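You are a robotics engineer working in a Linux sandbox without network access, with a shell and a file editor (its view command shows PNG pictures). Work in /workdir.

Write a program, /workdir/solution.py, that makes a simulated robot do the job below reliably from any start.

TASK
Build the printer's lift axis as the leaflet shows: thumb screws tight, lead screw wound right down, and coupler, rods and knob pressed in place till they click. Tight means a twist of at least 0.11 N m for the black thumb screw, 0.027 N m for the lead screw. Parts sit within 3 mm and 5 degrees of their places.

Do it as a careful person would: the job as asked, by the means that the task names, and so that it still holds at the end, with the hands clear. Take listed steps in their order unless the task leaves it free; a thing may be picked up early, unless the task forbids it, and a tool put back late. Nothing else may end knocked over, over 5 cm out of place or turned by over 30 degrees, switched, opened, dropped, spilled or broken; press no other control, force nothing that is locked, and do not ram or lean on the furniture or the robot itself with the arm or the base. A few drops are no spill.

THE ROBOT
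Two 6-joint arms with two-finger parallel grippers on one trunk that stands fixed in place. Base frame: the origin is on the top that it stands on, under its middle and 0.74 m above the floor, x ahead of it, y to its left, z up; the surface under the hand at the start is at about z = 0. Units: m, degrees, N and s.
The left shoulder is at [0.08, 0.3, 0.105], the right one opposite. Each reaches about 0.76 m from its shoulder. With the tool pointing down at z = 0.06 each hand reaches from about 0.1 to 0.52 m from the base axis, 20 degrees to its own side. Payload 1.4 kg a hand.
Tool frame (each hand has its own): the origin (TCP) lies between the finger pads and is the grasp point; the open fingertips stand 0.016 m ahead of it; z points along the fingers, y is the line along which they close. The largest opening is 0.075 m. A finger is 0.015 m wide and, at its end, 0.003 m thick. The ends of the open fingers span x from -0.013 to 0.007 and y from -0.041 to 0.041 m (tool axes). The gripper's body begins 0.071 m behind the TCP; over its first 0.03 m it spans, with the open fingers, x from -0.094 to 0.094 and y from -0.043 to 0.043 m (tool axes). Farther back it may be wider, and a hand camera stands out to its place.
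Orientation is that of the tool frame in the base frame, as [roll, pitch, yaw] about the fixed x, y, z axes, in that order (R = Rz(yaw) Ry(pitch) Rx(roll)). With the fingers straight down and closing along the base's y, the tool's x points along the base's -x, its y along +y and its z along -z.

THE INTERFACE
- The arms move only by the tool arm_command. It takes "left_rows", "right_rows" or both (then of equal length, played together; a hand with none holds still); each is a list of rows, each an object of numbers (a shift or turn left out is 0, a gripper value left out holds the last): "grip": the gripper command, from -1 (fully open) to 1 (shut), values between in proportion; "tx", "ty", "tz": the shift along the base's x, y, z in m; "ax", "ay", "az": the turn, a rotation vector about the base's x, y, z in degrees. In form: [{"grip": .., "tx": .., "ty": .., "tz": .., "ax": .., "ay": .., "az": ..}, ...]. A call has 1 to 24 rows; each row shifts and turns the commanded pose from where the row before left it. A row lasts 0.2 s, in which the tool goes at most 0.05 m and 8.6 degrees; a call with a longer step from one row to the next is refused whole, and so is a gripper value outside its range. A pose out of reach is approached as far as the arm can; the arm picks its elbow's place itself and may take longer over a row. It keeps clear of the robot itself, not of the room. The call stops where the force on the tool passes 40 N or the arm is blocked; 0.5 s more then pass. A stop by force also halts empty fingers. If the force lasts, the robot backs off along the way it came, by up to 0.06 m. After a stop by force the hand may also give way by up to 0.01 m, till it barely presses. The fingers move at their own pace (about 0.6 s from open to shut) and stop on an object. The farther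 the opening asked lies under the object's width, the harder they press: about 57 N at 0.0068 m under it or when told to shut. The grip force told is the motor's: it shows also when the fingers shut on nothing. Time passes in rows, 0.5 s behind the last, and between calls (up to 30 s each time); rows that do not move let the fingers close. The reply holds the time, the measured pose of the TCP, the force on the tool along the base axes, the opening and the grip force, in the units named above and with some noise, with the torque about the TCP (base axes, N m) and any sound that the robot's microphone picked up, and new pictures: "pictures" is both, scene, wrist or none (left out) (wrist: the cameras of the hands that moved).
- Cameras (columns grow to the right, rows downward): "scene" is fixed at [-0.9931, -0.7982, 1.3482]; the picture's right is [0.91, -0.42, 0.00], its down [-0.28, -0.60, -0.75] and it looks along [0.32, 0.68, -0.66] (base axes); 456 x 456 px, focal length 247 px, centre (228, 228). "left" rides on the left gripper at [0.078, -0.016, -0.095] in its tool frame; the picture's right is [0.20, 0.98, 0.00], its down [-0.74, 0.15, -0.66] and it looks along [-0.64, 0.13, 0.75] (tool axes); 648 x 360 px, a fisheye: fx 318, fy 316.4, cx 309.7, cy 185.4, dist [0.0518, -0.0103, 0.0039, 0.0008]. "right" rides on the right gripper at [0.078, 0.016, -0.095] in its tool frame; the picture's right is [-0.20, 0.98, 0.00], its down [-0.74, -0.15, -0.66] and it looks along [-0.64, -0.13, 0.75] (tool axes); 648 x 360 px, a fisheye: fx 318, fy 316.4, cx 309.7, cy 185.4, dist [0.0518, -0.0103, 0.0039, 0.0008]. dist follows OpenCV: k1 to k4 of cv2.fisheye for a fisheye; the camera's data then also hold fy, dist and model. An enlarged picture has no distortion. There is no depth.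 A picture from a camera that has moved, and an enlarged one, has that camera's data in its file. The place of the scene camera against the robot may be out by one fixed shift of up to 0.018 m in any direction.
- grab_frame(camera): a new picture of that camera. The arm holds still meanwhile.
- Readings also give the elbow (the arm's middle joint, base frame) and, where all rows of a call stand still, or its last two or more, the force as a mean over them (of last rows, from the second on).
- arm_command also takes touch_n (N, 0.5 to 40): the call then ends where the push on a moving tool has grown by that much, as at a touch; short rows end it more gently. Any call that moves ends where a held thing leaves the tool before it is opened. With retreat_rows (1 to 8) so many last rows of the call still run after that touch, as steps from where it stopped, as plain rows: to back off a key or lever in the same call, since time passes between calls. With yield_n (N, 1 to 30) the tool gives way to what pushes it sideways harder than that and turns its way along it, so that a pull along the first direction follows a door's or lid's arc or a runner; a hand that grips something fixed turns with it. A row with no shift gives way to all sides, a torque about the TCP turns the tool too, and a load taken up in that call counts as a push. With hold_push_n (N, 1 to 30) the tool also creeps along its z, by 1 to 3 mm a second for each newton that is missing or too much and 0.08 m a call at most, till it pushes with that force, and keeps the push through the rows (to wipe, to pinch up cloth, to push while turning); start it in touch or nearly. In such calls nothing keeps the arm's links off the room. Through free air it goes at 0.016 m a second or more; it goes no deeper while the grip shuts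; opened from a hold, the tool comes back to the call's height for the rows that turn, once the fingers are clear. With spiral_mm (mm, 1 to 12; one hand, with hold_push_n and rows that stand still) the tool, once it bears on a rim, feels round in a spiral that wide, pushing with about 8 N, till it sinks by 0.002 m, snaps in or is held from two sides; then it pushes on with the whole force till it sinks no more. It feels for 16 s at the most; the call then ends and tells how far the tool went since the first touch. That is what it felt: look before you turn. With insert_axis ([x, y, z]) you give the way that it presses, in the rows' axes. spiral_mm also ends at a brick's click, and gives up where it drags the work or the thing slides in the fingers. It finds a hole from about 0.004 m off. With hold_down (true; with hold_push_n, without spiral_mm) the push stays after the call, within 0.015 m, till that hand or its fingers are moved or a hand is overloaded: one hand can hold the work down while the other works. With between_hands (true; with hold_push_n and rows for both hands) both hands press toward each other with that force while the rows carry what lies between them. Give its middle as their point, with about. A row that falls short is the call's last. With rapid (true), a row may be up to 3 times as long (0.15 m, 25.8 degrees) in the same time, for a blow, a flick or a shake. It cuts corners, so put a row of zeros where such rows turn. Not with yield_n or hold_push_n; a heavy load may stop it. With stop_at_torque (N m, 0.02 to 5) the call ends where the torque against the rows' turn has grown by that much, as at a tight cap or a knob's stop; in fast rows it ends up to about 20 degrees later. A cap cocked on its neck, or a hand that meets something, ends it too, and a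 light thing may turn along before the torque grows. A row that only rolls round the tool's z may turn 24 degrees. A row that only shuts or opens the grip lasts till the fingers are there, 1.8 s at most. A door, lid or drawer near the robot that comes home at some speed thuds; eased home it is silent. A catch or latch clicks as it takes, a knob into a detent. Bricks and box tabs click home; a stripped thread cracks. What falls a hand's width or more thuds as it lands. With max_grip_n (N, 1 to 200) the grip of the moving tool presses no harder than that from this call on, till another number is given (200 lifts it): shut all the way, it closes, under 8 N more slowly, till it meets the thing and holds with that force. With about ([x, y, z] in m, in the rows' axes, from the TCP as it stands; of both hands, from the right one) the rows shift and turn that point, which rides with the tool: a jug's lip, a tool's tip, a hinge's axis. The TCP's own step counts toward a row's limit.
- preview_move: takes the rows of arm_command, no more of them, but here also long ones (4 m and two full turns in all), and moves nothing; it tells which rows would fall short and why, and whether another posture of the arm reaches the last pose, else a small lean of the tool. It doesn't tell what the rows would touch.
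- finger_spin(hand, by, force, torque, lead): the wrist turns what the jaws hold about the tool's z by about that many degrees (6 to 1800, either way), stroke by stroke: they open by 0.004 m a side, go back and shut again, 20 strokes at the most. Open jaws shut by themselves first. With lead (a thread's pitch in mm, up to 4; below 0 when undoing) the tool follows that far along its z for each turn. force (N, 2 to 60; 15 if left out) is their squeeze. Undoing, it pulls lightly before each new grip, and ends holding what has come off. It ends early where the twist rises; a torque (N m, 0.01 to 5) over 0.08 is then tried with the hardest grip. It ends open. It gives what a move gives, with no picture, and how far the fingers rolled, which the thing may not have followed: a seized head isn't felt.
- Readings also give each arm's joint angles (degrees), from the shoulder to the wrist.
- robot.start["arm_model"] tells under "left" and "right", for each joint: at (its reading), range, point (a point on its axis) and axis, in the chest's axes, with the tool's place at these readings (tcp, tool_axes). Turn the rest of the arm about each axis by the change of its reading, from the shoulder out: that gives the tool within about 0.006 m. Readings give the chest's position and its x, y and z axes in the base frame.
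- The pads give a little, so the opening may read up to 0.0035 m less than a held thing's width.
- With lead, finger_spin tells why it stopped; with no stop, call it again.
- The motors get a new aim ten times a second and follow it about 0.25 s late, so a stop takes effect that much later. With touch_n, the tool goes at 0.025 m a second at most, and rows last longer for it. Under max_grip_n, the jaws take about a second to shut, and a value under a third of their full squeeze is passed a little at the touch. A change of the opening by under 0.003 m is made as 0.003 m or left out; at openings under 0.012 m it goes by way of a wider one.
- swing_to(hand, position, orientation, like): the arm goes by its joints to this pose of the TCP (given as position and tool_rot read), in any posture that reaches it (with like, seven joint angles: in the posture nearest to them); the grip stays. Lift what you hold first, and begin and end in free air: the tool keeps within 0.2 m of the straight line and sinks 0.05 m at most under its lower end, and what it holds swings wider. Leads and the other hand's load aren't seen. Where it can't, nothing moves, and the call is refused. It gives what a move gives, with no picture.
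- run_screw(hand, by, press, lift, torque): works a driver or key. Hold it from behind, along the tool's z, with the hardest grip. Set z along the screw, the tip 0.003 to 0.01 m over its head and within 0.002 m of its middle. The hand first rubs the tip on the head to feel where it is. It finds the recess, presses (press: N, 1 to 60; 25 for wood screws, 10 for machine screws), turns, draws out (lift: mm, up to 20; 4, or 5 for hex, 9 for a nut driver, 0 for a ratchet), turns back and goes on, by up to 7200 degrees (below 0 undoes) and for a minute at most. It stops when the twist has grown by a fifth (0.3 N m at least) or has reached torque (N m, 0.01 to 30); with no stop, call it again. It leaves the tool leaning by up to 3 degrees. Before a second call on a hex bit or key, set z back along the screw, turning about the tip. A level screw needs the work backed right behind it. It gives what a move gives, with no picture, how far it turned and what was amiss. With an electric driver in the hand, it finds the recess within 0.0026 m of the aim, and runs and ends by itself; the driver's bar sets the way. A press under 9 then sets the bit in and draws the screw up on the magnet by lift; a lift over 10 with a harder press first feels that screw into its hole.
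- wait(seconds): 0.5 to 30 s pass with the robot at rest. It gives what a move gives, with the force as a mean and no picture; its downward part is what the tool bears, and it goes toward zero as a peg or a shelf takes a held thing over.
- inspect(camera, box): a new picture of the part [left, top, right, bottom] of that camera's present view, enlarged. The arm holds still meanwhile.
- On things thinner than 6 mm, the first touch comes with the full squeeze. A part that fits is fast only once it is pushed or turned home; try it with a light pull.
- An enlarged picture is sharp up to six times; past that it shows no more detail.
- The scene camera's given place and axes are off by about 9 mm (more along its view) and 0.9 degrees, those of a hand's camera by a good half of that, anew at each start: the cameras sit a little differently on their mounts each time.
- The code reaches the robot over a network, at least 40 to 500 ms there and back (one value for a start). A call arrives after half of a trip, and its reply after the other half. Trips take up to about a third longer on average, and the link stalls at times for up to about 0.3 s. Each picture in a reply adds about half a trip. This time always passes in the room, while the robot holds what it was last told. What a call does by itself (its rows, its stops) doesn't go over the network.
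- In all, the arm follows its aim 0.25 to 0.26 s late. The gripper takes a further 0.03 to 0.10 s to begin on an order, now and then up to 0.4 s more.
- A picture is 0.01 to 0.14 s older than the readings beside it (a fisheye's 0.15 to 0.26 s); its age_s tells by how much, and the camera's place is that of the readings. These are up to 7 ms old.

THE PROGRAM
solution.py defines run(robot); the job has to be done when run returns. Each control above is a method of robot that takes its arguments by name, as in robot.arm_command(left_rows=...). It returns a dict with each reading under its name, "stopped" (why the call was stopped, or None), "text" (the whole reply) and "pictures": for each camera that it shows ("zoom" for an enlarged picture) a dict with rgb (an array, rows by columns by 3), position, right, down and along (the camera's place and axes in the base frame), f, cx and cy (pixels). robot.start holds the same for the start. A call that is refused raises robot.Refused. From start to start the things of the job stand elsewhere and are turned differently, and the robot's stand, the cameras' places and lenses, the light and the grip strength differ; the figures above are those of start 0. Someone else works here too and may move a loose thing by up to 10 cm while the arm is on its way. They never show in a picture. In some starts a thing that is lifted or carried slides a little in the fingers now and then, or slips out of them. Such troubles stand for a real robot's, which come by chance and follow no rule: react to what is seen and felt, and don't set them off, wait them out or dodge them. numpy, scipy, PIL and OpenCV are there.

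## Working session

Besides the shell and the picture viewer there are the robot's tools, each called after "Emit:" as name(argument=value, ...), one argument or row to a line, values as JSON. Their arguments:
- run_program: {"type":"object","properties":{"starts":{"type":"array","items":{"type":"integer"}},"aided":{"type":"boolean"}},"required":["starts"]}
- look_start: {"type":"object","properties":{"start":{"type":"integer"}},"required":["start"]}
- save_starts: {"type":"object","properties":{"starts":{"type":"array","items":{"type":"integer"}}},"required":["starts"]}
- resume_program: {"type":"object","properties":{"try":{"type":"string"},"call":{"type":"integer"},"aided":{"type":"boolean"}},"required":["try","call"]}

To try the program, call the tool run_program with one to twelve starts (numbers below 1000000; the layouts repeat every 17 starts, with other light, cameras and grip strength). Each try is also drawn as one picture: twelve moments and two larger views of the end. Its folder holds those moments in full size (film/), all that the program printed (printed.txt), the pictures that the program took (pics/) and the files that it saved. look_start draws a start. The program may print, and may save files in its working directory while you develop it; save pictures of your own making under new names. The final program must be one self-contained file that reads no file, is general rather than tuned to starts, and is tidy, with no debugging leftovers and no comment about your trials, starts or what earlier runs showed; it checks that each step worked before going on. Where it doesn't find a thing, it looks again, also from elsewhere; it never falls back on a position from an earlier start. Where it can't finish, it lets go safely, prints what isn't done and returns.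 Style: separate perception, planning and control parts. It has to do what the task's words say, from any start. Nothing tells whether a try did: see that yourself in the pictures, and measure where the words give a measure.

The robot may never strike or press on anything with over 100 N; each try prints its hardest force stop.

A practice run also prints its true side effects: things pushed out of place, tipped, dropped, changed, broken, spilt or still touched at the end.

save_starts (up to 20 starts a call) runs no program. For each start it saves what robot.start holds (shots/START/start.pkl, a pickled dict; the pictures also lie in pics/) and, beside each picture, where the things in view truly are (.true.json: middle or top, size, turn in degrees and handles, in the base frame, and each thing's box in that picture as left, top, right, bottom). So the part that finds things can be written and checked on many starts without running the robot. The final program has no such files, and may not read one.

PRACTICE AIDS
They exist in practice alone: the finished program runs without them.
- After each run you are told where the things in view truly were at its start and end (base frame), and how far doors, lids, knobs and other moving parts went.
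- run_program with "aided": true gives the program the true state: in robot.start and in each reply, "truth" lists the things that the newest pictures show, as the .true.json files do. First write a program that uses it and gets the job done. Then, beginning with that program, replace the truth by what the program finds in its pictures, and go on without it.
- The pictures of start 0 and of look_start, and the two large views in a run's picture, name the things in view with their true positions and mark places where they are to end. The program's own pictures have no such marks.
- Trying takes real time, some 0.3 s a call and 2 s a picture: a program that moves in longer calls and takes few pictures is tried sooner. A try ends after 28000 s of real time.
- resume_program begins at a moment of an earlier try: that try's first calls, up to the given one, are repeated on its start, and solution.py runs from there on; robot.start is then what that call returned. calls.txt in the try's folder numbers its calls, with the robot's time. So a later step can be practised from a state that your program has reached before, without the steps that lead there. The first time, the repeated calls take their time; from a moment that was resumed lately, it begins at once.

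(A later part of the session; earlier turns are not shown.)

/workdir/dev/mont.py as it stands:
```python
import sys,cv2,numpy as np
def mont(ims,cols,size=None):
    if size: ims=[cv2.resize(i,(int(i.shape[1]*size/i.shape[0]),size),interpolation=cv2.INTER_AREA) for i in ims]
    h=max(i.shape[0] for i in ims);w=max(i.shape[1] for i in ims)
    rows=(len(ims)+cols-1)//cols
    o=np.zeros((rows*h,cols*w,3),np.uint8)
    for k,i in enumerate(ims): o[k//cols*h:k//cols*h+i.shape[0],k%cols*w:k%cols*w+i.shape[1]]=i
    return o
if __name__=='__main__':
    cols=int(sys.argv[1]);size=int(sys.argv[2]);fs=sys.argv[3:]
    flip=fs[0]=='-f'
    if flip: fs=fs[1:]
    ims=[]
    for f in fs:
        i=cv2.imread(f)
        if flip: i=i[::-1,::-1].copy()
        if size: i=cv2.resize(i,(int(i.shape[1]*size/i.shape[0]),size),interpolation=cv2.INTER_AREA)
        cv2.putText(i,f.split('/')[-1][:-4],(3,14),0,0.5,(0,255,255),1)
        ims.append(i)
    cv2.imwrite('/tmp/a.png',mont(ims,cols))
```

```bash
cd /workdir/dev; python3 build.py; cp ../solution.py built_091.py; cat src/h_control.py; sed -n 1,135p src/j_job.py
```

```text
lines 3844 unused []
longest line 130 over 130: 0


# ======================================================================================
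# Control
# ======================================================================================

class Setback(Exception):
    """Something did not go as planned; the step may be tried again."""


class Link:
    """Talks to the robot and keeps its newest readings."""

    def __init__(self, robot, belief):
        self.robot, self.belief = robot, belief
        self.readings, self.clicks = {}, 0
        self.take(robot.start)

    def take(self, reply):
        self.readings.update(reply)
        sounds = [line for line in reply['text'].splitlines() if line.startswith('heard')]
        self.clicks += any('snap' in sound or 'click' in sound for sound in sounds)
        for hand in HANDS:
            if hand + '_position' in reply:
                q = solve_joints(hand, self.read_pose(hand))
                coarse = joints_of(hand, reply[hand + '_joint angles'])
                self.belief.note_joints(hand, q if np.abs(q - coarse).max() < 0.5 else coarse)
        return reply

    def call(self, control, **arguments):
        try:
            reply = getattr(self.robot, control)(**arguments)
        except self.robot.Refused as refusal:
            self.heed(str(refusal))
            raise Setback(f'{control} was refused: {refusal}') from refusal
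        self.heed(reply['text'])
        TRACE('call', control=control, arguments=arguments, reply=reply)
        return self.take(reply)

    def heed(self, text):
        """Keeps farther from the robot itself once its guard has stepped in."""
        for part, gap in self.belief.shyness.items():
            self.belief.shyness[part] = min(0.012, gap + 0.003 * (part in text))

    def picture(self, hand, box=None):
        if box is None:
            return self.call('grab_frame', camera=hand)['pictures'][hand]
        return self.call('inspect', camera=hand, box=box)['pictures']['zoom']

    def read_pose(self, hand):
        axes = Rotation.from_euler('xyz', self.readings[hand + '_tool_rot'], degrees=True).as_matrix()
        return frame(axes, self.readings[hand + '_position'])

    def opening(self, hand):
        return self.readings[hand + '_gripper_width']

    def force(self, hand):
        return np.array(self.readings[hand + '_wrist_force'])

    def clock(self):
        return self.readings['clock']


def row_between(A, B):
    shift_, turn_ = B[:3, 3] - A[:3, 3], np.degrees(to_twist(frame(B[:3, :3] @ A[:3, :3].T))[3:])
    return dict(zip(('tx', 'ty', 'tz', 'ax', 'ay', 'az'), map(float, np.r_[shift_, turn_])))


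def grip_for(opening):
    return float(np.clip(1 - opening / 0.0378, -1, 1)) if opening < FULL_OPENING - 0.001 else -1.0


class Arm:
    """Moves one hand to true poses.

    The joints are springs with friction, so each is aimed ahead by its slack and by what the load
    and the wanted push bend it."""

    USUAL_SLACK = np.array([0.2, 0.3, 0.45, 0.38, 0.36, 0.4])
    USUAL_TRAIL = np.array([0.0, 0.17, -0.3, 0.12, -0.1, 0.0])

    def __init__(self, link, belief, hand):
        self.link, self.belief, self.hand = link, belief, hand
        self.aim = belief.reading[hand].copy()
        self.trail, self.slack = self.USUAL_TRAIL.copy(), self.USUAL_SLACK.copy()
        self.weight, self.push, self.astray = 0.0, 0.0, False

    def joints(self):
        return self.belief.true_joints(self.hand)

    def pose(self):
        return self.belief.pose(self.hand)

    def opening(self):
        return self.link.opening(self.hand)

    def carry(self, weight):
        self.weight = self.belief.load[self.hand] = weight

    def send(self, aims, grip=None, rest=0, **options):
        """Plays one row for each aim of the joints; gives the last reply."""
        poses = tool_at(self.hand, np.vstack([self.aim, aims]))
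        rows = [row_between(A, B) for A, B in zip(poses, poses[1:])] + [{} for _ in range(rest)]
        if grip is not None:
            rows[0]['grip'] = grip
        for first in range(0, len(rows), 24):
            reply = self.link.call('arm_command', **{self.hand + '_rows': rows[first:first + 24]}, **options)
            if 'out of reach' in reply['text']:
                self.find_aim()
                return {**reply, 'stopped': 'a pose was out of reach'}
            if reply['stopped']:
                self.lose_aim()
                return reply
        self.aim = aims[-1].copy()
        return reply

    def lose_aim(self):
        self.aim, self.push = self.belief.reading[self.hand].copy(), 0.0
        self.belief.load[self.hand] = self.weight

    def find_aim(self):
        """Sets the motors' aim to where the arm stands; if the robot refuses that here, it is done after the next move."""
        self.lose_aim()
        place, orientation, joints = (self.link.readings[self.hand + key] for key in ('_position', '_tool_rot', '_joint angles'))
        try:
            self.link.call('swing_to', hand=self.hand, position=place, orientation=orientation, like=joints)
            self.astray = False
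        except Setback:
            self.astray = True

    def follow(self, path, pace=1.0, grip=None, rest=1, push=None, **options):
        """Goes through true postures from where the arm stands.

        A push (N, downward) is given where the hand touches something."""
        path = np.vstack([self.joints(), path])
        start = self.belief.reading[self.hand]
        fine = np.linspace(0, len(path) - 1, max(40, 4 * len(path)))
        path = np.c_[tuple(np.interp(fine, np.arange(len(path)), joint) for joint in path.T)]
        ahead = path[np.minimum(np.arange(len(path)) + 10, len(path) - 1)]
        behind = path[np.maximum(np.arange(len(path)) - (30 if len(fine) == 40 else 10), 0)]
        way = np.where(np.abs(ahead - behind) > 0.025, np.sign(ahead - behind), 0.0)
        pushes = np.interp(np.arange(len(path)), [0, 39], [self.push, push or 0.0])
        self.push = push or 0.0
        self.belief.load[self.hand] = self.weight - self.push
        readings = self.belief.readings_for(self.hand, path, np.where(way == 0, self.belief.play[self.hand], way))
        bend = yielding(self.hand, path, self.weight - pushes)
        aims = np.clip(readings + self.trail + way * self.slack - bend, LOWEST - [0, 0, 20, 0, 0, 0], HIGHEST)
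        reply = self.send(self.paced(aims, pace), grip, rest, **options)
        if push is None:
            if reply['stopped']:
                raise Setback(f'the {self.hand} arm stopped: {reply["stopped"]}')
            if self.astray:
                self.find_aim()
            else:
                self.learn_friction(way[-1], self.belief.reading[self.hand] - start, readings[-1] - start)
        return reply

    def paced(self, aims, pace):
        """Picks the aims that make rows of even length, with a gentle start and end."""
        aims = np.vstack([np.linspace(self.aim, aims[0], 12), aims[1:]])
        poses = tool_at(self.hand, aims)
        steps = np.linalg.norm(np.diff(poses[:, :3, 3], axis=0), axis=1) / 0.042
        turns = np.linalg.norm(np.diff(poses[:, :3, :3], axis=0), axis=(1, 2)) / np.sqrt(2) / np.radians(7.4)
        rows = np.r_[0, np.cumsum(np.maximum(steps, turns) / pace + 1e-9)]
        count = int(np.ceil(rows[-1]))
        lengths = np.r_[0.6, np.ones(count - 1), 0.4] if rows[-1] > 0.6 else np.ones(1)
        marks = np.cumsum(lengths) / lengths.sum() * rows[-1]
        return np.c_[tuple(np.interp(marks, rows, joint) for joint in aims.T)]

    def learn_friction(self, way, went, asked):
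        short = np.clip(asked - went, -0.7, 0.7)
        stuck = np.abs(went) < 0.05
        short = np.where(stuck, way * np.minimum(np.abs(asked), 0.15), short)
        self.trail = np.clip(self.trail + 0.3 * short, self.USUAL_TRAIL - 1.2, self.USUAL_TRAIL + 1.2)
        self.slack = np.clip(self.slack + 0.05 * way * short, 0.3 * self.USUAL_SLACK, 2 * self.USUAL_SLACK)

    def line(self, goal, point=(0, 0, 0)):
        """Postures that carry a point of the tool straight to where it lies at the goal pose."""
        at = shift(*point)
        A, B = self.pose() @ at, goal @ at
        twist = to_twist(inverse(A) @ B)
        count = 1 + int(max(norm(twist[:3]) / 0.006, np.degrees(norm(twist[3:])) / 3))
        return self.postures([between(A, B, share) @ inverse(at) for share in np.arange(1, count + 1) / count])

    def postures(self, poses):
        path = self.belief.solve(self.hand, np.array(poses))
        beyond = np.maximum(LOWEST - path, path - HIGHEST) + self.belief.errors[self.hand][0] * np.sign(-path)
        if not (beyond < 3).all() or np.abs(np.diff(np.vstack([self.joints(), path]), axis=0)).max() > 40:
            raise Setback('a pose is out of reach')
        return path

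    def glide(self, goal, point=(0, 0, 0), pace=0.5, **options):
        return self.follow(self.line(goal, point), pace, **options)

    def miss(self, goal, point):
        return apply(self.pose(), point) - apply(goal, point)

    def askew(self, goal):
        return np.degrees(norm(to_twist(inverse(goal) @ self.pose())[3:]))

    def settle(self, goal, point=(0, 0, 0), within=0.0005, tries=10):
        """Corrects the pose till a point of the tool is over its place; gives the sideways miss, inf if the tool is held back."""
        for attempt in range(tries):
            miss = self.miss(goal, point)
            TRACE('settle', miss=(miss * 1e3).round(1), dq=(self.joints() - self.belief.solve(self.hand, goal)).round(2))
            if attempt > 1 and miss[2] > 0.005:
                return np.inf
            if norm(miss * [1, 1, 0.4]) < within * (1 + 0.1 * attempt) and self.askew(goal) < 0.86:
                break
            self.glide(goal, point, rest=0)
        TRACE('settled', q=self.belief.reading[self.hand], F=self.link.force(self.hand))
        return norm(self.miss(goal, point)[:2]) if self.askew(goal) < 2.9 else np.inf

    def grip(self, opening, force=None):
        limit = {} if force is None else {'max_grip_n': force}
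        return self.link.call('arm_command', **{self.hand + '_rows': [{'grip': grip_for(opening)}]}, **limit)


# ======================================================================================
# The job
# ======================================================================================

TRIES = 14
MISHAPS = (Setback, ArithmeticError, AttributeError, LookupError, TypeError, ValueError)


class Job:
    """The steps of the leaflet, each checked and tried again after a setback."""

    def __init__(self, robot):
        self.belief = Belief()
        self.link = Link(robot, self.belief)
        self.eyes, self.planner = Eyes(self.link, self.belief), Planner(self.link, self.belief)
        self.hands = Hands(self.link, self.belief, self.eyes, self.planner)
        self.finder = Finder(self.hands)
        self.cameras, self.clicked, self.lost, self.hemmed_in = [], set(), [], set()
        self.steps = [('survey the table', self.finder.survey), ('catch what rolls from the stand', self.catch_rolling),
                      ('find the loose parts', self.finder.take_stock), ('catch what rolls', self.catch_rolling),
                      ('turn the foot into reach', self.ready_foot)]
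        for name in SEATS:
            self.steps.append((f'fit the {name}', self.fit, name))
            if name == 'screw 2':
                self.steps += [('run screw 1 in', self.tighten, 'screw 1', 1), ('tighten screw 2', self.tighten, 'screw 2', 3),
                               ('tighten screw 1', self.tighten, 'screw 1', 3)]
            if name == 'bushing 2':
                self.steps.append(('seat the bushings', self.seat_bushings, 'bushing 1', 'bushing 2'))
            if name == 'lead screw':
                self.steps.append(('wind the lead screw down', self.wind_down, name))

    def run(self):
        try:
            while self.steps:
                TRACE('step', title=self.steps[0][0], job=self)
                self.persist(*self.steps[0][1:])
                self.steps.pop(0)
            print('The lift axis is built.')
        except MISHAPS as mishap:
            print(f'Stopped, as {mishap}. Not done:', ', '.join(step[0] for step in self.steps))
        self.withdraw()

    # ---- Setbacks

    def persist(self, action, *arguments):
        mishap, self.belief.unlucky = None, {hand: [] for hand in HANDS}
        for attempt in range(TRIES):
            try:
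                if mishap:
                    self.recover(mishap, attempt)
                return action(*arguments)
            except MISHAPS as new:
                mishap = new
                TRACE('mishap', error=new)
                for hand in HANDS:
                    self.belief.unlucky[hand].append(self.belief.true_joints(hand))
        raise mishap

    def recover(self, mishap, attempt):
        """Finds what has been dropped or moved, and sets a part down whose grasp does not serve."""
        for hand in HANDS:
            self.hands.arms[hand].find_aim()
            name = self.hands.dropped(hand)
            if name:
                self.note_fall(name)
                self.hands.open_to(hand, self.hands.hold[hand].width + SPARE_TO_LEAVE)
        for hand in HANDS:
            self.free_long_part(hand)
        if isinstance(mishap, Missing):
            self.lost.append(mishap.name)
        while self.lost:
            self.finder.refind(self.lost[0])
            self.lost = [name for name in self.lost if name != self.lost[0]]
        if isinstance(mishap, BadGrasp) or attempt % 3 == 0:
            for hand in HANDS:
                self.set_down(hand)

    def free_long_part(self, hand):
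        """A long part may slide far without leaving the fingers; if it has slid into a hole, it is let go there."""
        name = self.belief.held_by(hand)
        if name and is_long(name):
            self.hands.review(hand, name)
            seat = self.planner.hole_under(name)
            TRACE('review', name=name, pinch=apply(inverse(self.belief.local[name]), PINCH), tilt=180 - lean_of(self.belief.local[name]), at=self.belief.pose(name)[:3, 3], hole=seat and seat.parent)
            if seat:
                Fitting(self.hands, hand, name, seat, in_place=True).release()

    def note_fall(self, name):
        """A part that slips out right above its seat is first looked for there."""
        self.lost.append(name)
        if name in SEATS:
            seat, pose = SEATS[name], self.belief.relative('foot', name)[0]
            if norm((pose - seat.pose)[:2, 3]) < 0.006:
                self.belief.put(name, 'foot', moved(seat.pose, seat.rest * Z), spread([0.7, 0.7, 2], 1))

    def set_down(self, hand):
        name = self.belief.held_by(hand)
        if name:
            seat = self.planner.boldly(self.planner.refuge, hand, name, self.hands.hold[hand])
            if seat is None:
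                raise Setback(f'there is no place to set the {name} down')
            self.put(hand, name, seat)

    def withdraw(self):
        """Empties the hands and takes them clear of the work."""
        for action, hand in itertools.product((self.set_down, self.hands.park), HANDS):
            try:
                self.hands.arms[hand].find_aim()
                self.hands.dropped(hand)
                action(hand)
            except MISHAPS as mishap:
                print(f'The {hand} hand is not clear, as {mishap}.')

    # ---- Steps

    def catch_rolling(self):
        """Brings the parts that roll to rest, first the one that is farthest from the shoulders."""
        if self.finder.rolling and self.finder.shots:
            self.finder.map_clutter()
        away = {name: min(norm(self.belief.pose(name)[:3, 3] - shoulder(hand)) for hand in HANDS) for name in self.finder.rolling}
        for name in sorted(away, key=away.get, reverse=True):
            self.persist(self.bring_to_rest, name)

    def bring_to_rest(self, name):
        if self.belief.parent[name] in HANDS:
            return self.set_down(self.belief.parent[name])
        self.finder.anticipate(name)
        move = self.planner.boldly(self.planner.removal, name)
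        TRACE('move', name=name, hand=move and move.hand, cost=move and move.cost, at=self.belief.pose(name)[:3, 3], relay=move and move.seat.pose[:3, 3].round(3).tolist())
        if move:
            self.hands.take(name, move)
            self.put(move.hand, name, move.seat)
```

Emit:
run_program(
  starts=[200,201,202,203,204,205,206,207],
)

```text
start 200: the program ran to its end; ended at 3591 s after 2091 calls; force stops 0; side effects: none; picture: runs/091_start200/film.png
truly, at the start (base frame, m): axis foot middle [0.242, -0.028, 0.023], turned 42.0 degrees; lift motor middle [0.19, 0.231, 0.03], turned 179.0 degrees; stop sleeve middle [0.474, -0.125, 0.03], turned 88.0 degrees; brass bushing middle [0.255, -0.248, 0.012], turned -172.0 degrees; stop sleeve middle [0.264, -0.156, 0.03], turned -161.0 degrees; brass bushing middle [0.392, 0.201, 0.012], turned 0.0 degrees; lift carriage middle [0.21, -0.329, 0.01], turned 4.0 degrees; top block middle [0.341, -0.332, 0.009], turned 74.0 degrees; black thumb screw middle [0.292, -0.21, 0.009], turned -23.0 degrees; guide rod middle [0.412, -0.136, 0.09], turned 90.0 degrees; black thumb screw middle [0.481, -0.367, 0.009], turned -179.0 degrees; guide rod middle [0.412, -0.178, 0.09], turned 90.0 degrees; shaft coupler middle [0.436, -0.005, 0.01], turned -72.0 degrees; lead screw middle [0.412, -0.22, 0.073], turned 90.0 degrees; jog knob middle [0.287, 0.144, 0.009], turned 97.0 degrees; filament drive wheel middle [0.38, 0.372, 0.009], turned 90.0 degrees
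truly, at the end (base frame, m): axis foot middle [0.242, -0.026, 0.023], turned 40.0 degrees; motor strap middle [0.242, -0.026, 0.05], turned -140.0 degrees; brass bushing middle [0.275, 0.001, 0.101], turned -39.0 degrees; lift carriage middle [0.242, -0.026, 0.098], turned 40.0 degrees; top block middle [0.242, -0.026, 0.175], turned 40.0 degrees; lead screw middle [0.242, -0.026, 0.138], turned 130.0 degrees; jog knob middle [0.242, -0.026, 0.202], turned 90.0 degrees; ring gear middle [0.264, 0.476, 0.015], turned -82.0 degrees; output bearing middle [0.317, 0.372, 0.004], turned 90.0 degrees; gearbox cover middle [0.374, 0.459, 0.007], turned -100.0 degrees; filament drive wheel middle [0.38, 0.372, 0.009], turned 90.0 degrees; planet carrier middle [0.247, 0.715, 0.014], turned -70.0 degrees
The lift axis is built.

start 201: the program ran to its end; ended at 2532 s after 1311 calls; force stops 0; side effects: none; picture: runs/091_start201/film.png
truly, at the start (base frame, m): axis foot middle [0.308, -0.264, 0.023], turned 26.0 degrees; lift motor middle [0.29, 0.095, 0.03], turned -24.0 degrees; motor strap middle [0.263, 0.177, 0.004], turned -89.0 degrees; stop sleeve middle [0.17, -0.069, 0.03], turned 131.0 degrees; brass bushing middle [0.357, 0.17, 0.012], turned 96.0 degrees; brass bushing middle [0.376, 0.268, 0.012], turned 160.0 degrees; lift carriage middle [0.424, 0.05, 0.01], turned -178.0 degrees; top block middle [0.224, 0.012, 0.009], turned 172.0 degrees; black thumb screw middle [0.373, -0.157, 0.009], turned 63.0 degrees; guide rod middle [0.412, -0.036, 0.09], turned 90.0 degrees; black thumb screw middle [0.457, -0.191, 0.009], turned -91.0 degrees; guide rod middle [0.412, -0.078, 0.09], turned 90.0 degrees; lead screw middle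 [0.412, -0.12, 0.073], turned 90.0 degrees; jog knob middle [0.422, 0.35, 0.009], turned 91.0 degrees; filament drive wheel middle [0.38, 0.472, 0.009], turned 90.0 degrees; output bearing middle [0.317, 0.472, 0.004], turned 90.0 degrees
truly, at the end (base frame, m): axis foot middle [0.308, -0.263, 0.023], turned 26.0 degrees; lift motor middle [0.308, -0.263, 0.038], turned -154.0 degrees; motor strap middle [0.308, -0.263, 0.05], turned 26.0 degrees; stop sleeve middle [0.346, -0.245, 0.058], turned -70.0 degrees; brass bushing middle [0.346, -0.245, 0.101], turned 39.0 degrees; stop sleeve middle [0.27, -0.281, 0.058], turned 161.0 degrees; brass bushing middle [0.27, -0.281, 0.101], turned 75.0 degrees; lift carriage middle [0.308, -0.263, 0.098], turned -154.0 degrees; top block middle [0.308, -0.263, 0.175], turned -155.0 degrees; black thumb screw middle [0.294, -0.235, 0.053], turned -124.0 degrees; guide rod middle [0.346, -0.245, 0.093], turned -154.0 degrees; black thumb screw middle [0.321, -0.291, 0.053], turned -124.0 degrees; guide rod middle [0.27, -0.281, 0.093], turned 40.0 degrees; lead screw middle [0.308, -0.263, 0.138], turned 57.0 degrees; jog knob middle [0.308, -0.263, 0.202], turned -48.0 degrees; output bearing middle [0.317, 0.472, 0.004], turned 90.0 degrees
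The lift axis is built.

start 202: the program ran to its end; ended at 2593 s after 1596 calls; force stops 0; side effects: none; picture: runs/091_start202/film.png
truly, at the start (base frame, m): axis foot middle [0.187, -0.082, 0.023], turned -114.0 degrees; lift motor middle [0.314, -0.128, 0.03], turned -39.0 degrees; motor strap middle [0.267, 0.126, 0.004], turned -77.0 degrees; brass bushing middle [0.397, -0.039, 0.012], turned -85.0 degrees; stop sleeve middle [0.388, 0.001, 0.03], turned -69.0 degrees; brass bushing middle [0.369, 0.148, 0.012], turned -170.0 degrees; top block middle [0.292, 0.062, 0.009], turned 1.0 degrees; black thumb screw middle [0.333, -0.243, 0.009], turned 134.0 degrees; guide rod middle [0.412, -0.136, 0.09], turned 90.0 degrees; black thumb screw middle [0.383, -0.342, 0.009], turned 155.0 degrees; guide rod middle [0.412, -0.178, 0.09], turned 90.0 degrees; shaft coupler middle [0.244, 0.206, 0.01], turned -128.0 degrees; lead screw middle [0.412, -0.22, 0.073], turned 90.0 degrees; jog knob middle [0.395, 0.239, 0.009], turned -93.0 degrees; filament drive wheel middle [0.38, 0.372, 0.009], turned 90.0 degrees; output bearing middle [0.317, 0.372, 0.004], turned 90.0 degrees
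truly, at the end (base frame, m): axis foot middle [0.188, -0.08, 0.023], turned -114.0 degrees; brass bushing middle [0.171, -0.118, 0.101], turned -59.0 degrees; stop sleeve middle [0.206, -0.042, 0.058], turned -81.0 degrees; brass bushing middle [0.206, -0.042, 0.101], turned 144.0 degrees; lift carriage middle [0.188, -0.08, 0.098], turned -114.0 degrees; top block middle [0.188, -0.08, 0.175], turned 66.0 degrees; black thumb screw middle [0.16, -0.068, 0.053], turned -13.0 degrees; shaft coupler middle [0.189, -0.08, 0.069], turned 130.0 degrees; lead screw middle [0.188, -0.08, 0.138], turned 127.0 degrees; jog knob middle [0.188, -0.08, 0.202], turned -148.0 degrees; ring gear middle [0.264, 0.476, 0.015], turned -82.0 degrees; output carrier middle [0.247, 0.385, 0.018], turned -105.0 degrees; output bearing middle [0.317, 0.372, 0.004], turned 90.0 degrees; gearbox cover middle [0.374, 0.459, 0.007], turned -100.0 degrees; planet carrier middle [0.247, 0.715, 0.014], turned -70.0 degrees; leaflet middle [0.591, 0.6, 0.133], turned -90.0 degrees
The lift axis is built.

start 203: the program ran to its end; ended at 2041 s after 1234 calls; force stops 0; side effects: none; picture: runs/091_start203/film.png
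truly, at the start (base frame, m): axis foot middle [0.219, 0.089, 0.023], turned -162.0 degrees; motor strap middle [0.352, 0.25, 0.004], turned -70.0 degrees; stop sleeve middle [0.327, -0.09, 0.03], turned -162.0 degrees; brass bushing middle [0.385, 0.102, 0.012], turned -127.0 degrees; stop sleeve middle [0.301, 0.378, 0.03], turned -69.0 degrees; brass bushing middle [0.407, 0.184, 0.012], turned -72.0 degrees; lift carriage middle [0.323, -0.183, 0.01], turned -24.0 degrees; top block middle [0.205, -0.094, 0.009], turned 109.0 degrees; black thumb screw middle [0.455, -0.169, 0.009], turned -60.0 degrees; guide rod middle [0.412, -0.036, 0.09], turned 90.0 degrees; black thumb screw middle [0.446, -0.259, 0.009], turned -146.0 degrees; guide rod middle [0.412, -0.078, 0.09], turned 90.0 degrees; shaft coupler middle [0.279, 0.23, 0.01], turned 37.0 degrees; lead screw middle [0.412, -0.12, 0.073], turned 90.0 degrees; jog knob middle [0.456, 0.167, 0.009], turned -62.0 degrees; filament drive wheel middle [0.38, 0.472, 0.009], turned 90.0 degrees
truly, at the end (base frame, m): axis foot middle [0.218, 0.088, 0.023], turned -161.0 degrees; lift motor middle [0.218, 0.088, 0.038], turned -71.0 degrees; motor strap middle [0.218, 0.089, 0.05], turned -161.0 degrees; stop sleeve middle [0.178, 0.075, 0.058], turned -157.0 degrees; brass bushing middle [0.179, 0.075, 0.101], turned -131.0 degrees; lift carriage middle [0.218, 0.089, 0.098], turned 19.0 degrees; top block middle [0.218, 0.089, 0.175], turned 19.0 degrees; guide rod middle [0.258, 0.102, 0.093], turned -146.0 degrees; shaft coupler middle [0.218, 0.088, 0.069], turned 35.0 degrees; lead screw middle [0.218, 0.089, 0.138], turned 125.0 degrees; jog knob middle [0.218, 0.089, 0.202], turned -103.0 degrees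; output carrier middle [0.247, 0.485, 0.018], turned -105.0 degrees; output bearing middle [0.317, 0.472, 0.004], turned 90.0 degrees; ring gear middle [0.264, 0.576, 0.015], turned -82.0 degrees; filament drive wheel middle [0.38, 0.472, 0.009], turned 90.0 degrees; gearbox cover middle [0.374, 0.559, 0.007], turned -100.0 degrees
The lift axis is built.

start 204: the program ran to its end; ended at 2064 s after 1342 calls; force stops 0; side effects: none; picture: runs/091_start204/film.png
truly, at the start (base frame, m): axis foot middle [0.156, 0.019, 0.023], turned -165.0 degrees; lift motor middle [0.309, 0.166, 0.03], turned 72.0 degrees; stop sleeve middle [0.326, 0.059, 0.03], turned -61.0 degrees; stop sleeve middle [0.282, -0.007, 0.03], turned -164.0 degrees; lift carriage middle [0.134, -0.15, 0.01], turned -134.0 degrees; top block middle [0.26, -0.348, 0.009], turned 107.0 degrees; black thumb screw middle [0.379, -0.193, 0.009], turned -34.0 degrees; guide rod middle [0.312, -0.086, 0.09], turned 90.0 degrees; black thumb screw middle [0.36, -0.27, 0.009], turned -49.0 degrees; guide rod middle [0.312, -0.128, 0.09], turned 90.0 degrees; shaft coupler middle [0.281, 0.059, 0.01], turned 1.0 degrees; lead screw middle [0.312, -0.17, 0.073], turned 90.0 degrees; jog knob middle [0.261, 0.246, 0.009], turned 16.0 degrees; leaflet middle [0.489, 0.155, 0.133], turned -96.0 degrees; filament drive wheel middle [0.28, 0.422, 0.009], turned 90.0 degrees; output bearing middle [0.217, 0.422, 0.004], turned 90.0 degrees
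truly, at the end (base frame, m): axis foot middle [0.172, -0.003, 0.023], turned -145.0 degrees; motor strap middle [0.172, -0.003, 0.05], turned -145.0 degrees; brass bushing middle [0.138, -0.027, 0.101], turned 63.0 degrees; stop sleeve middle [0.206, 0.021, 0.058], turned -158.0 degrees; brass bushing middle [0.206, 0.021, 0.101], turned -170.0 degrees; lift carriage middle [0.172, -0.003, 0.098], turned -144.0 degrees; top block middle [0.172, -0.003, 0.175], turned -144.0 degrees; guide rod middle [0.206, 0.021, 0.093], turned 110.0 degrees; lead screw middle [0.172, -0.003, 0.138], turned 111.0 degrees; jog knob middle [0.172, -0.003, 0.202], turned -69.0 degrees; output bearing middle [0.217, 0.422, 0.004], turned 90.0 degrees; output carrier middle [0.147, 0.435, 0.018], turned -105.0 degrees; ring gear middle [0.164, 0.526, 0.015], turned -82.0 degrees; gearbox cover middle [0.274, 0.509, 0.007], turned -100.0 degrees; leaflet middle [0.491, 0.65, 0.133], turned -90.0 degrees; planet carrier middle [0.147, 0.765, 0.014], turned -70.0 degrees
The lift axis is built.

start 205: the program ran to its end; ended at 1983 s after 1217 calls; force stops 0; side effects: none; picture: runs/091_start205/film.png
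truly, at the start (base frame, m): axis foot middle [0.179, 0.1, 0.023], turned -87.0 degrees; lift motor middle [0.118, -0.152, 0.03], turned -88.0 degrees; motor strap middle [0.274, 0.284, 0.004], turned -68.0 degrees; stop sleeve middle [0.285, -0.005, 0.03], turned 16.0 degrees; brass bushing middle [0.366, 0.159, 0.012], turned -54.0 degrees; stop sleeve middle [0.348, 0.11, 0.03], turned 104.0 degrees; brass bushing middle [0.271, 0.131, 0.012], turned -177.0 degrees; lift carriage middle [0.226, -0.231, 0.01], turned -39.0 degrees; top block middle [0.125, -0.04, 0.009], turned 153.0 degrees; black thumb screw middle [0.362, -0.162, 0.026], turned 90.0 degrees; guide rod middle [0.362, -0.036, 0.09], turned 90.0 degrees; black thumb screw middle [0.408, -0.217, 0.006], turned -22.0 degrees; guide rod middle [0.362, -0.078, 0.09], turned 90.0 degrees; shaft coupler middle [0.259, 0.2, 0.01], turned 31.0 degrees; lead screw middle [0.362, -0.12, 0.073], turned 90.0 degrees; jog knob middle [0.248, 0.379, 0.009], turned 66.0 degrees
truly, at the end (base frame, m): axis foot middle [0.178, 0.1, 0.023], turned -90.0 degrees; lift motor middle [0.179, 0.1, 0.038], turned 90.0 degrees; motor strap middle [0.178, 0.1, 0.05], turned -91.0 degrees; brass bushing middle [0.178, 0.058, 0.101], turned -92.0 degrees; stop sleeve middle [0.178, 0.058, 0.058], turned 119.0 degrees; lift carriage middle [0.179, 0.1, 0.098], turned 90.0 degrees; top block middle [0.178, 0.1, 0.175], turned 90.0 degrees; lead screw middle [0.179, 0.1, 0.138], turned 105.0 degrees; jog knob middle [0.179, 0.1, 0.202], turned -55.0 degrees; output carrier middle [0.197, 0.485, 0.018], turned -105.0 degrees; output bearing middle [0.267, 0.472, 0.004], turned 90.0 degrees; filament drive wheel middle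 [0.33, 0.472, 0.009], turned 90.0 degrees; ring gear middle [0.214, 0.576, 0.015], turned -82.0 degrees; gearbox cover middle [0.324, 0.559, 0.007], turned -100.0 degrees; leaflet middle [0.551, 0.199, 0.133], turned -87.0 degrees; leaflet middle [0.541, 0.7, 0.133], turned -90.0 degrees
The lift axis is built.

start 206: the program ran to its end; ended at 2214 s after 1217 calls; force stops 0; side effects: none; picture: runs/091_start206/film.png
truly, at the start (base frame, m): axis foot middle [0.227, -0.158, 0.023], turned -140.0 degrees; lift motor middle [0.373, -0.055, 0.03], turned 119.0 degrees; motor strap middle [0.31, 0.124, 0.004], turned -93.0 degrees; stop sleeve middle [0.271, -0.011, 0.03], turned -104.0 degrees; stop sleeve middle [0.394, 0.019, 0.03], turned 170.0 degrees; brass bushing middle [0.501, -0.245, 0.012], turned -14.0 degrees; lift carriage middle [0.301, -0.311, 0.01], turned -157.0 degrees; top block middle [0.527, -0.382, 0.009], turned -41.0 degrees; black thumb screw middle [0.412, -0.312, 0.026], turned 90.0 degrees; guide rod middle [0.412, -0.186, 0.09], turned 90.0 degrees; black thumb screw middle [0.418, -0.405, 0.009], turned -134.0 degrees; guide rod middle [0.412, -0.225, 0.09], turned 90.0 degrees; shaft coupler middle [0.353, 0.227, 0.01], turned 21.0 degrees; lead screw middle [0.412, -0.273, 0.073], turned 91.0 degrees; jog knob middle [0.405, 0.178, 0.009], turned 43.0 degrees; filament drive wheel middle [0.38, 0.322, 0.009], turned 90.0 degrees
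truly, at the end (base frame, m): axis foot middle [0.227, -0.158, 0.023], turned -140.0 degrees; motor strap middle [0.227, -0.158, 0.05], turned 39.0 degrees; brass bushing middle [0.259, -0.131, 0.101], turned -107.0 degrees; top block middle [0.227, -0.157, 0.175], turned 40.0 degrees; shaft coupler middle [0.227, -0.158, 0.069], turned 163.0 degrees; lead screw middle [0.227, -0.158, 0.138], turned 162.0 degrees; jog knob middle [0.227, -0.158, 0.202], turned -8.0 degrees; ring gear middle [0.264, 0.426, 0.015], turned -82.0 degrees; output bearing middle [0.317, 0.322, 0.004], turned 90.0 degrees; gearbox cover middle [0.374, 0.409, 0.007], turned -100.0 degrees; filament drive wheel middle [0.38, 0.322, 0.009], turned 90.0 degrees; planet carrier middle [0.247, 0.665, 0.014], turned -70.0 degrees; leaflet middle [0.591, 0.55, 0.133], turned -90.0 degrees
The lift axis is built.

start 207: the program ran to its end; ended at 2366 s after 1299 calls; force stops 1, the hardest at 40 N; side effects: none; picture: runs/091_start207/film.png
truly, at the start (base frame, m): axis foot middle [0.283, -0.061, 0.023], turned -80.0 degrees; lift motor middle [0.391, 0.055, 0.03], turned -92.0 degrees; motor strap middle [0.255, 0.181, 0.004], turned -116.0 degrees; stop sleeve middle [0.231, -0.181, 0.03], turned -173.0 degrees; brass bushing middle [0.386, -0.072, 0.012], turned 156.0 degrees; lift carriage middle [0.284, -0.264, 0.01], turned -143.0 degrees; top block middle [0.067, -0.129, 0.009], turned -137.0 degrees; black thumb screw middle [0.412, -0.262, 0.026], turned 90.0 degrees; guide rod middle [0.412, -0.136, 0.09], turned 90.0 degrees; black thumb screw middle [0.406, -0.354, 0.009], turned -76.0 degrees; guide rod middle [0.412, -0.178, 0.09], turned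 90.0 degrees; shaft coupler middle [0.268, 0.073, 0.01], turned 39.0 degrees; lead screw middle [0.412, -0.22, 0.073], turned 90.0 degrees; jog knob middle [0.318, 0.083, 0.009], turned 126.0 degrees; filament drive wheel middle [0.38, 0.372, 0.009], turned 90.0 degrees; output bearing middle [0.317, 0.372, 0.004], turned 90.0 degrees
truly, at the end (base frame, m): axis foot middle [0.283, -0.061, 0.023], turned -80.0 degrees; motor strap middle [0.283, -0.061, 0.05], turned 101.0 degrees; stop sleeve middle [0.275, -0.02, 0.058], turned -118.0 degrees; brass bushing middle [0.291, -0.102, 0.101], turned 112.0 degrees; stop sleeve middle [0.29, -0.102, 0.058], turned -112.0 degrees; lift carriage middle [0.283, -0.061, 0.098], turned -80.0 degrees; top block middle [0.283, -0.061, 0.175], turned 100.0 degrees; guide rod middle [0.275, -0.02, 0.093], turned 100.0 degrees; guide rod middle [0.29, -0.102, 0.093], turned -79.0 degrees; lead screw middle [0.283, -0.061, 0.138], turned 131.0 degrees; jog knob middle [0.283, -0.061, 0.202], turned 121.0 degrees; ring gear middle [0.264, 0.476, 0.015], turned -82.0 degrees; output bearing middle [0.317, 0.372, 0.004], turned 90.0 degrees; gearbox cover middle [0.374, 0.459, 0.007], turned -100.0 degrees; filament drive wheel middle [0.38, 0.372, 0.009], turned 90.0 degrees; planet carrier middle [0.247, 0.715, 0.014], turned -70.0 degrees
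The lift axis is built.
```

```bash
cd /workdir/dev; cat last.py; for s in 200 207; do echo; tail -3 ../runs/091_start$s/calls.txt | cut -c1-200; done; ls ../runs/091_start200/pics | wc -l; ls ../runs/091_start200/film
```

```text
import sys,glob,cv2,numpy as np
from mont import mont
ims=[]
for d in sorted(glob.glob('/workdir/runs/%s_*'%sys.argv[1])):
    fs=sorted(glob.glob(d+'/film/*.png'));P=sorted(glob.glob(d+'/pics/*.png'),key=lambda f:int(f.split('/')[-1].split('_')[0]))
    best=None
    for f in P[-40:]:
        im=cv2.imread(f);h=cv2.cvtColor(im,cv2.COLOR_BGR2HSV)
        blue=((h[...,0]>100)&(h[...,0]<120)&(h[...,1]>120)&(h[...,2]>60)).mean()
        if best is None or min(blue,0.004)>=best[0]*0.7: best=(min(blue,0.004),f,im)
    im=np.ascontiguousarray(best[2][::-1,::-1]);cv2.putText(im,d[-3:]+' '+best[1].split('/')[-1],(5,20),0,0.7,(0,255,255),2);ims.append(im)
cv2.imwrite('/tmp/a.png',mont(ims,4,380))

2089 3585.8 s arm_command
2090 3586.8 s swing_to
2091 3590.8 s arm_command

1297 2360.7 s arm_command
1298 2361.8 s swing_to
1299 2365.5 s arm_command
976
00_0s.png
01_77s.png
02_151s.png
03_307s.png
04_627s.png
05_958s.png
06_1195s.png
07_1634s.png
08_2255s.png
09_2919s.png
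10_3235s.png
11_3591s.png
```

View /workdir/runs/091_start200/film.png

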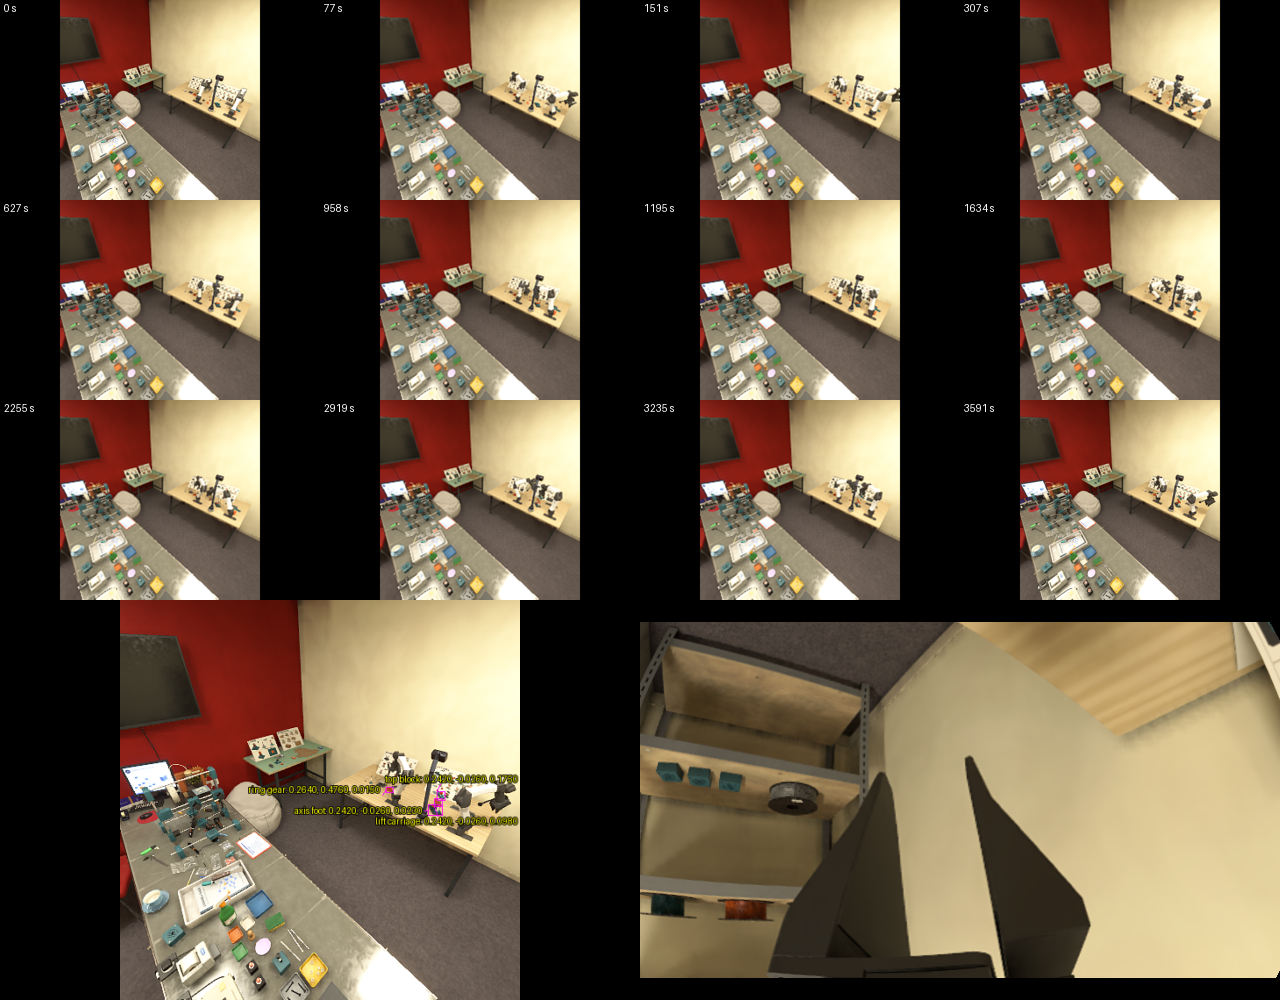

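```bash
cd /workdir/dev; python3 last.py 091; for s in 200 201 202 203 204 205 206 207; do echo -n "$s: "; awk '{print $4}' ../runs/091_start$s/calls.txt | sort | uniq -c | tr '\n' ' ' | tr -s ' '; echo; done
```

```text
200:  1564 arm_command 39 grab_frame 446 inspect 26 swing_to 16 wait 
201:  953 arm_command 19 grab_frame 321 inspect 10 swing_to 8 wait 
202:  1131 arm_command 18 grab_frame 403 inspect 28 swing_to 16 wait 
203:  910 arm_command 16 grab_frame 298 inspect 4 swing_to 6 wait 
204:  1004 arm_command 16 grab_frame 309 inspect 6 swing_to 7 wait 
205:  895 arm_command 16 grab_frame 293 inspect 8 swing_to 5 wait 
206:  878 arm_command 17 grab_frame 305 inspect 10 swing_to 7 wait 
207:  976 arm_command 16 grab_frame 295 inspect 6 swing_to 6 wait 
```

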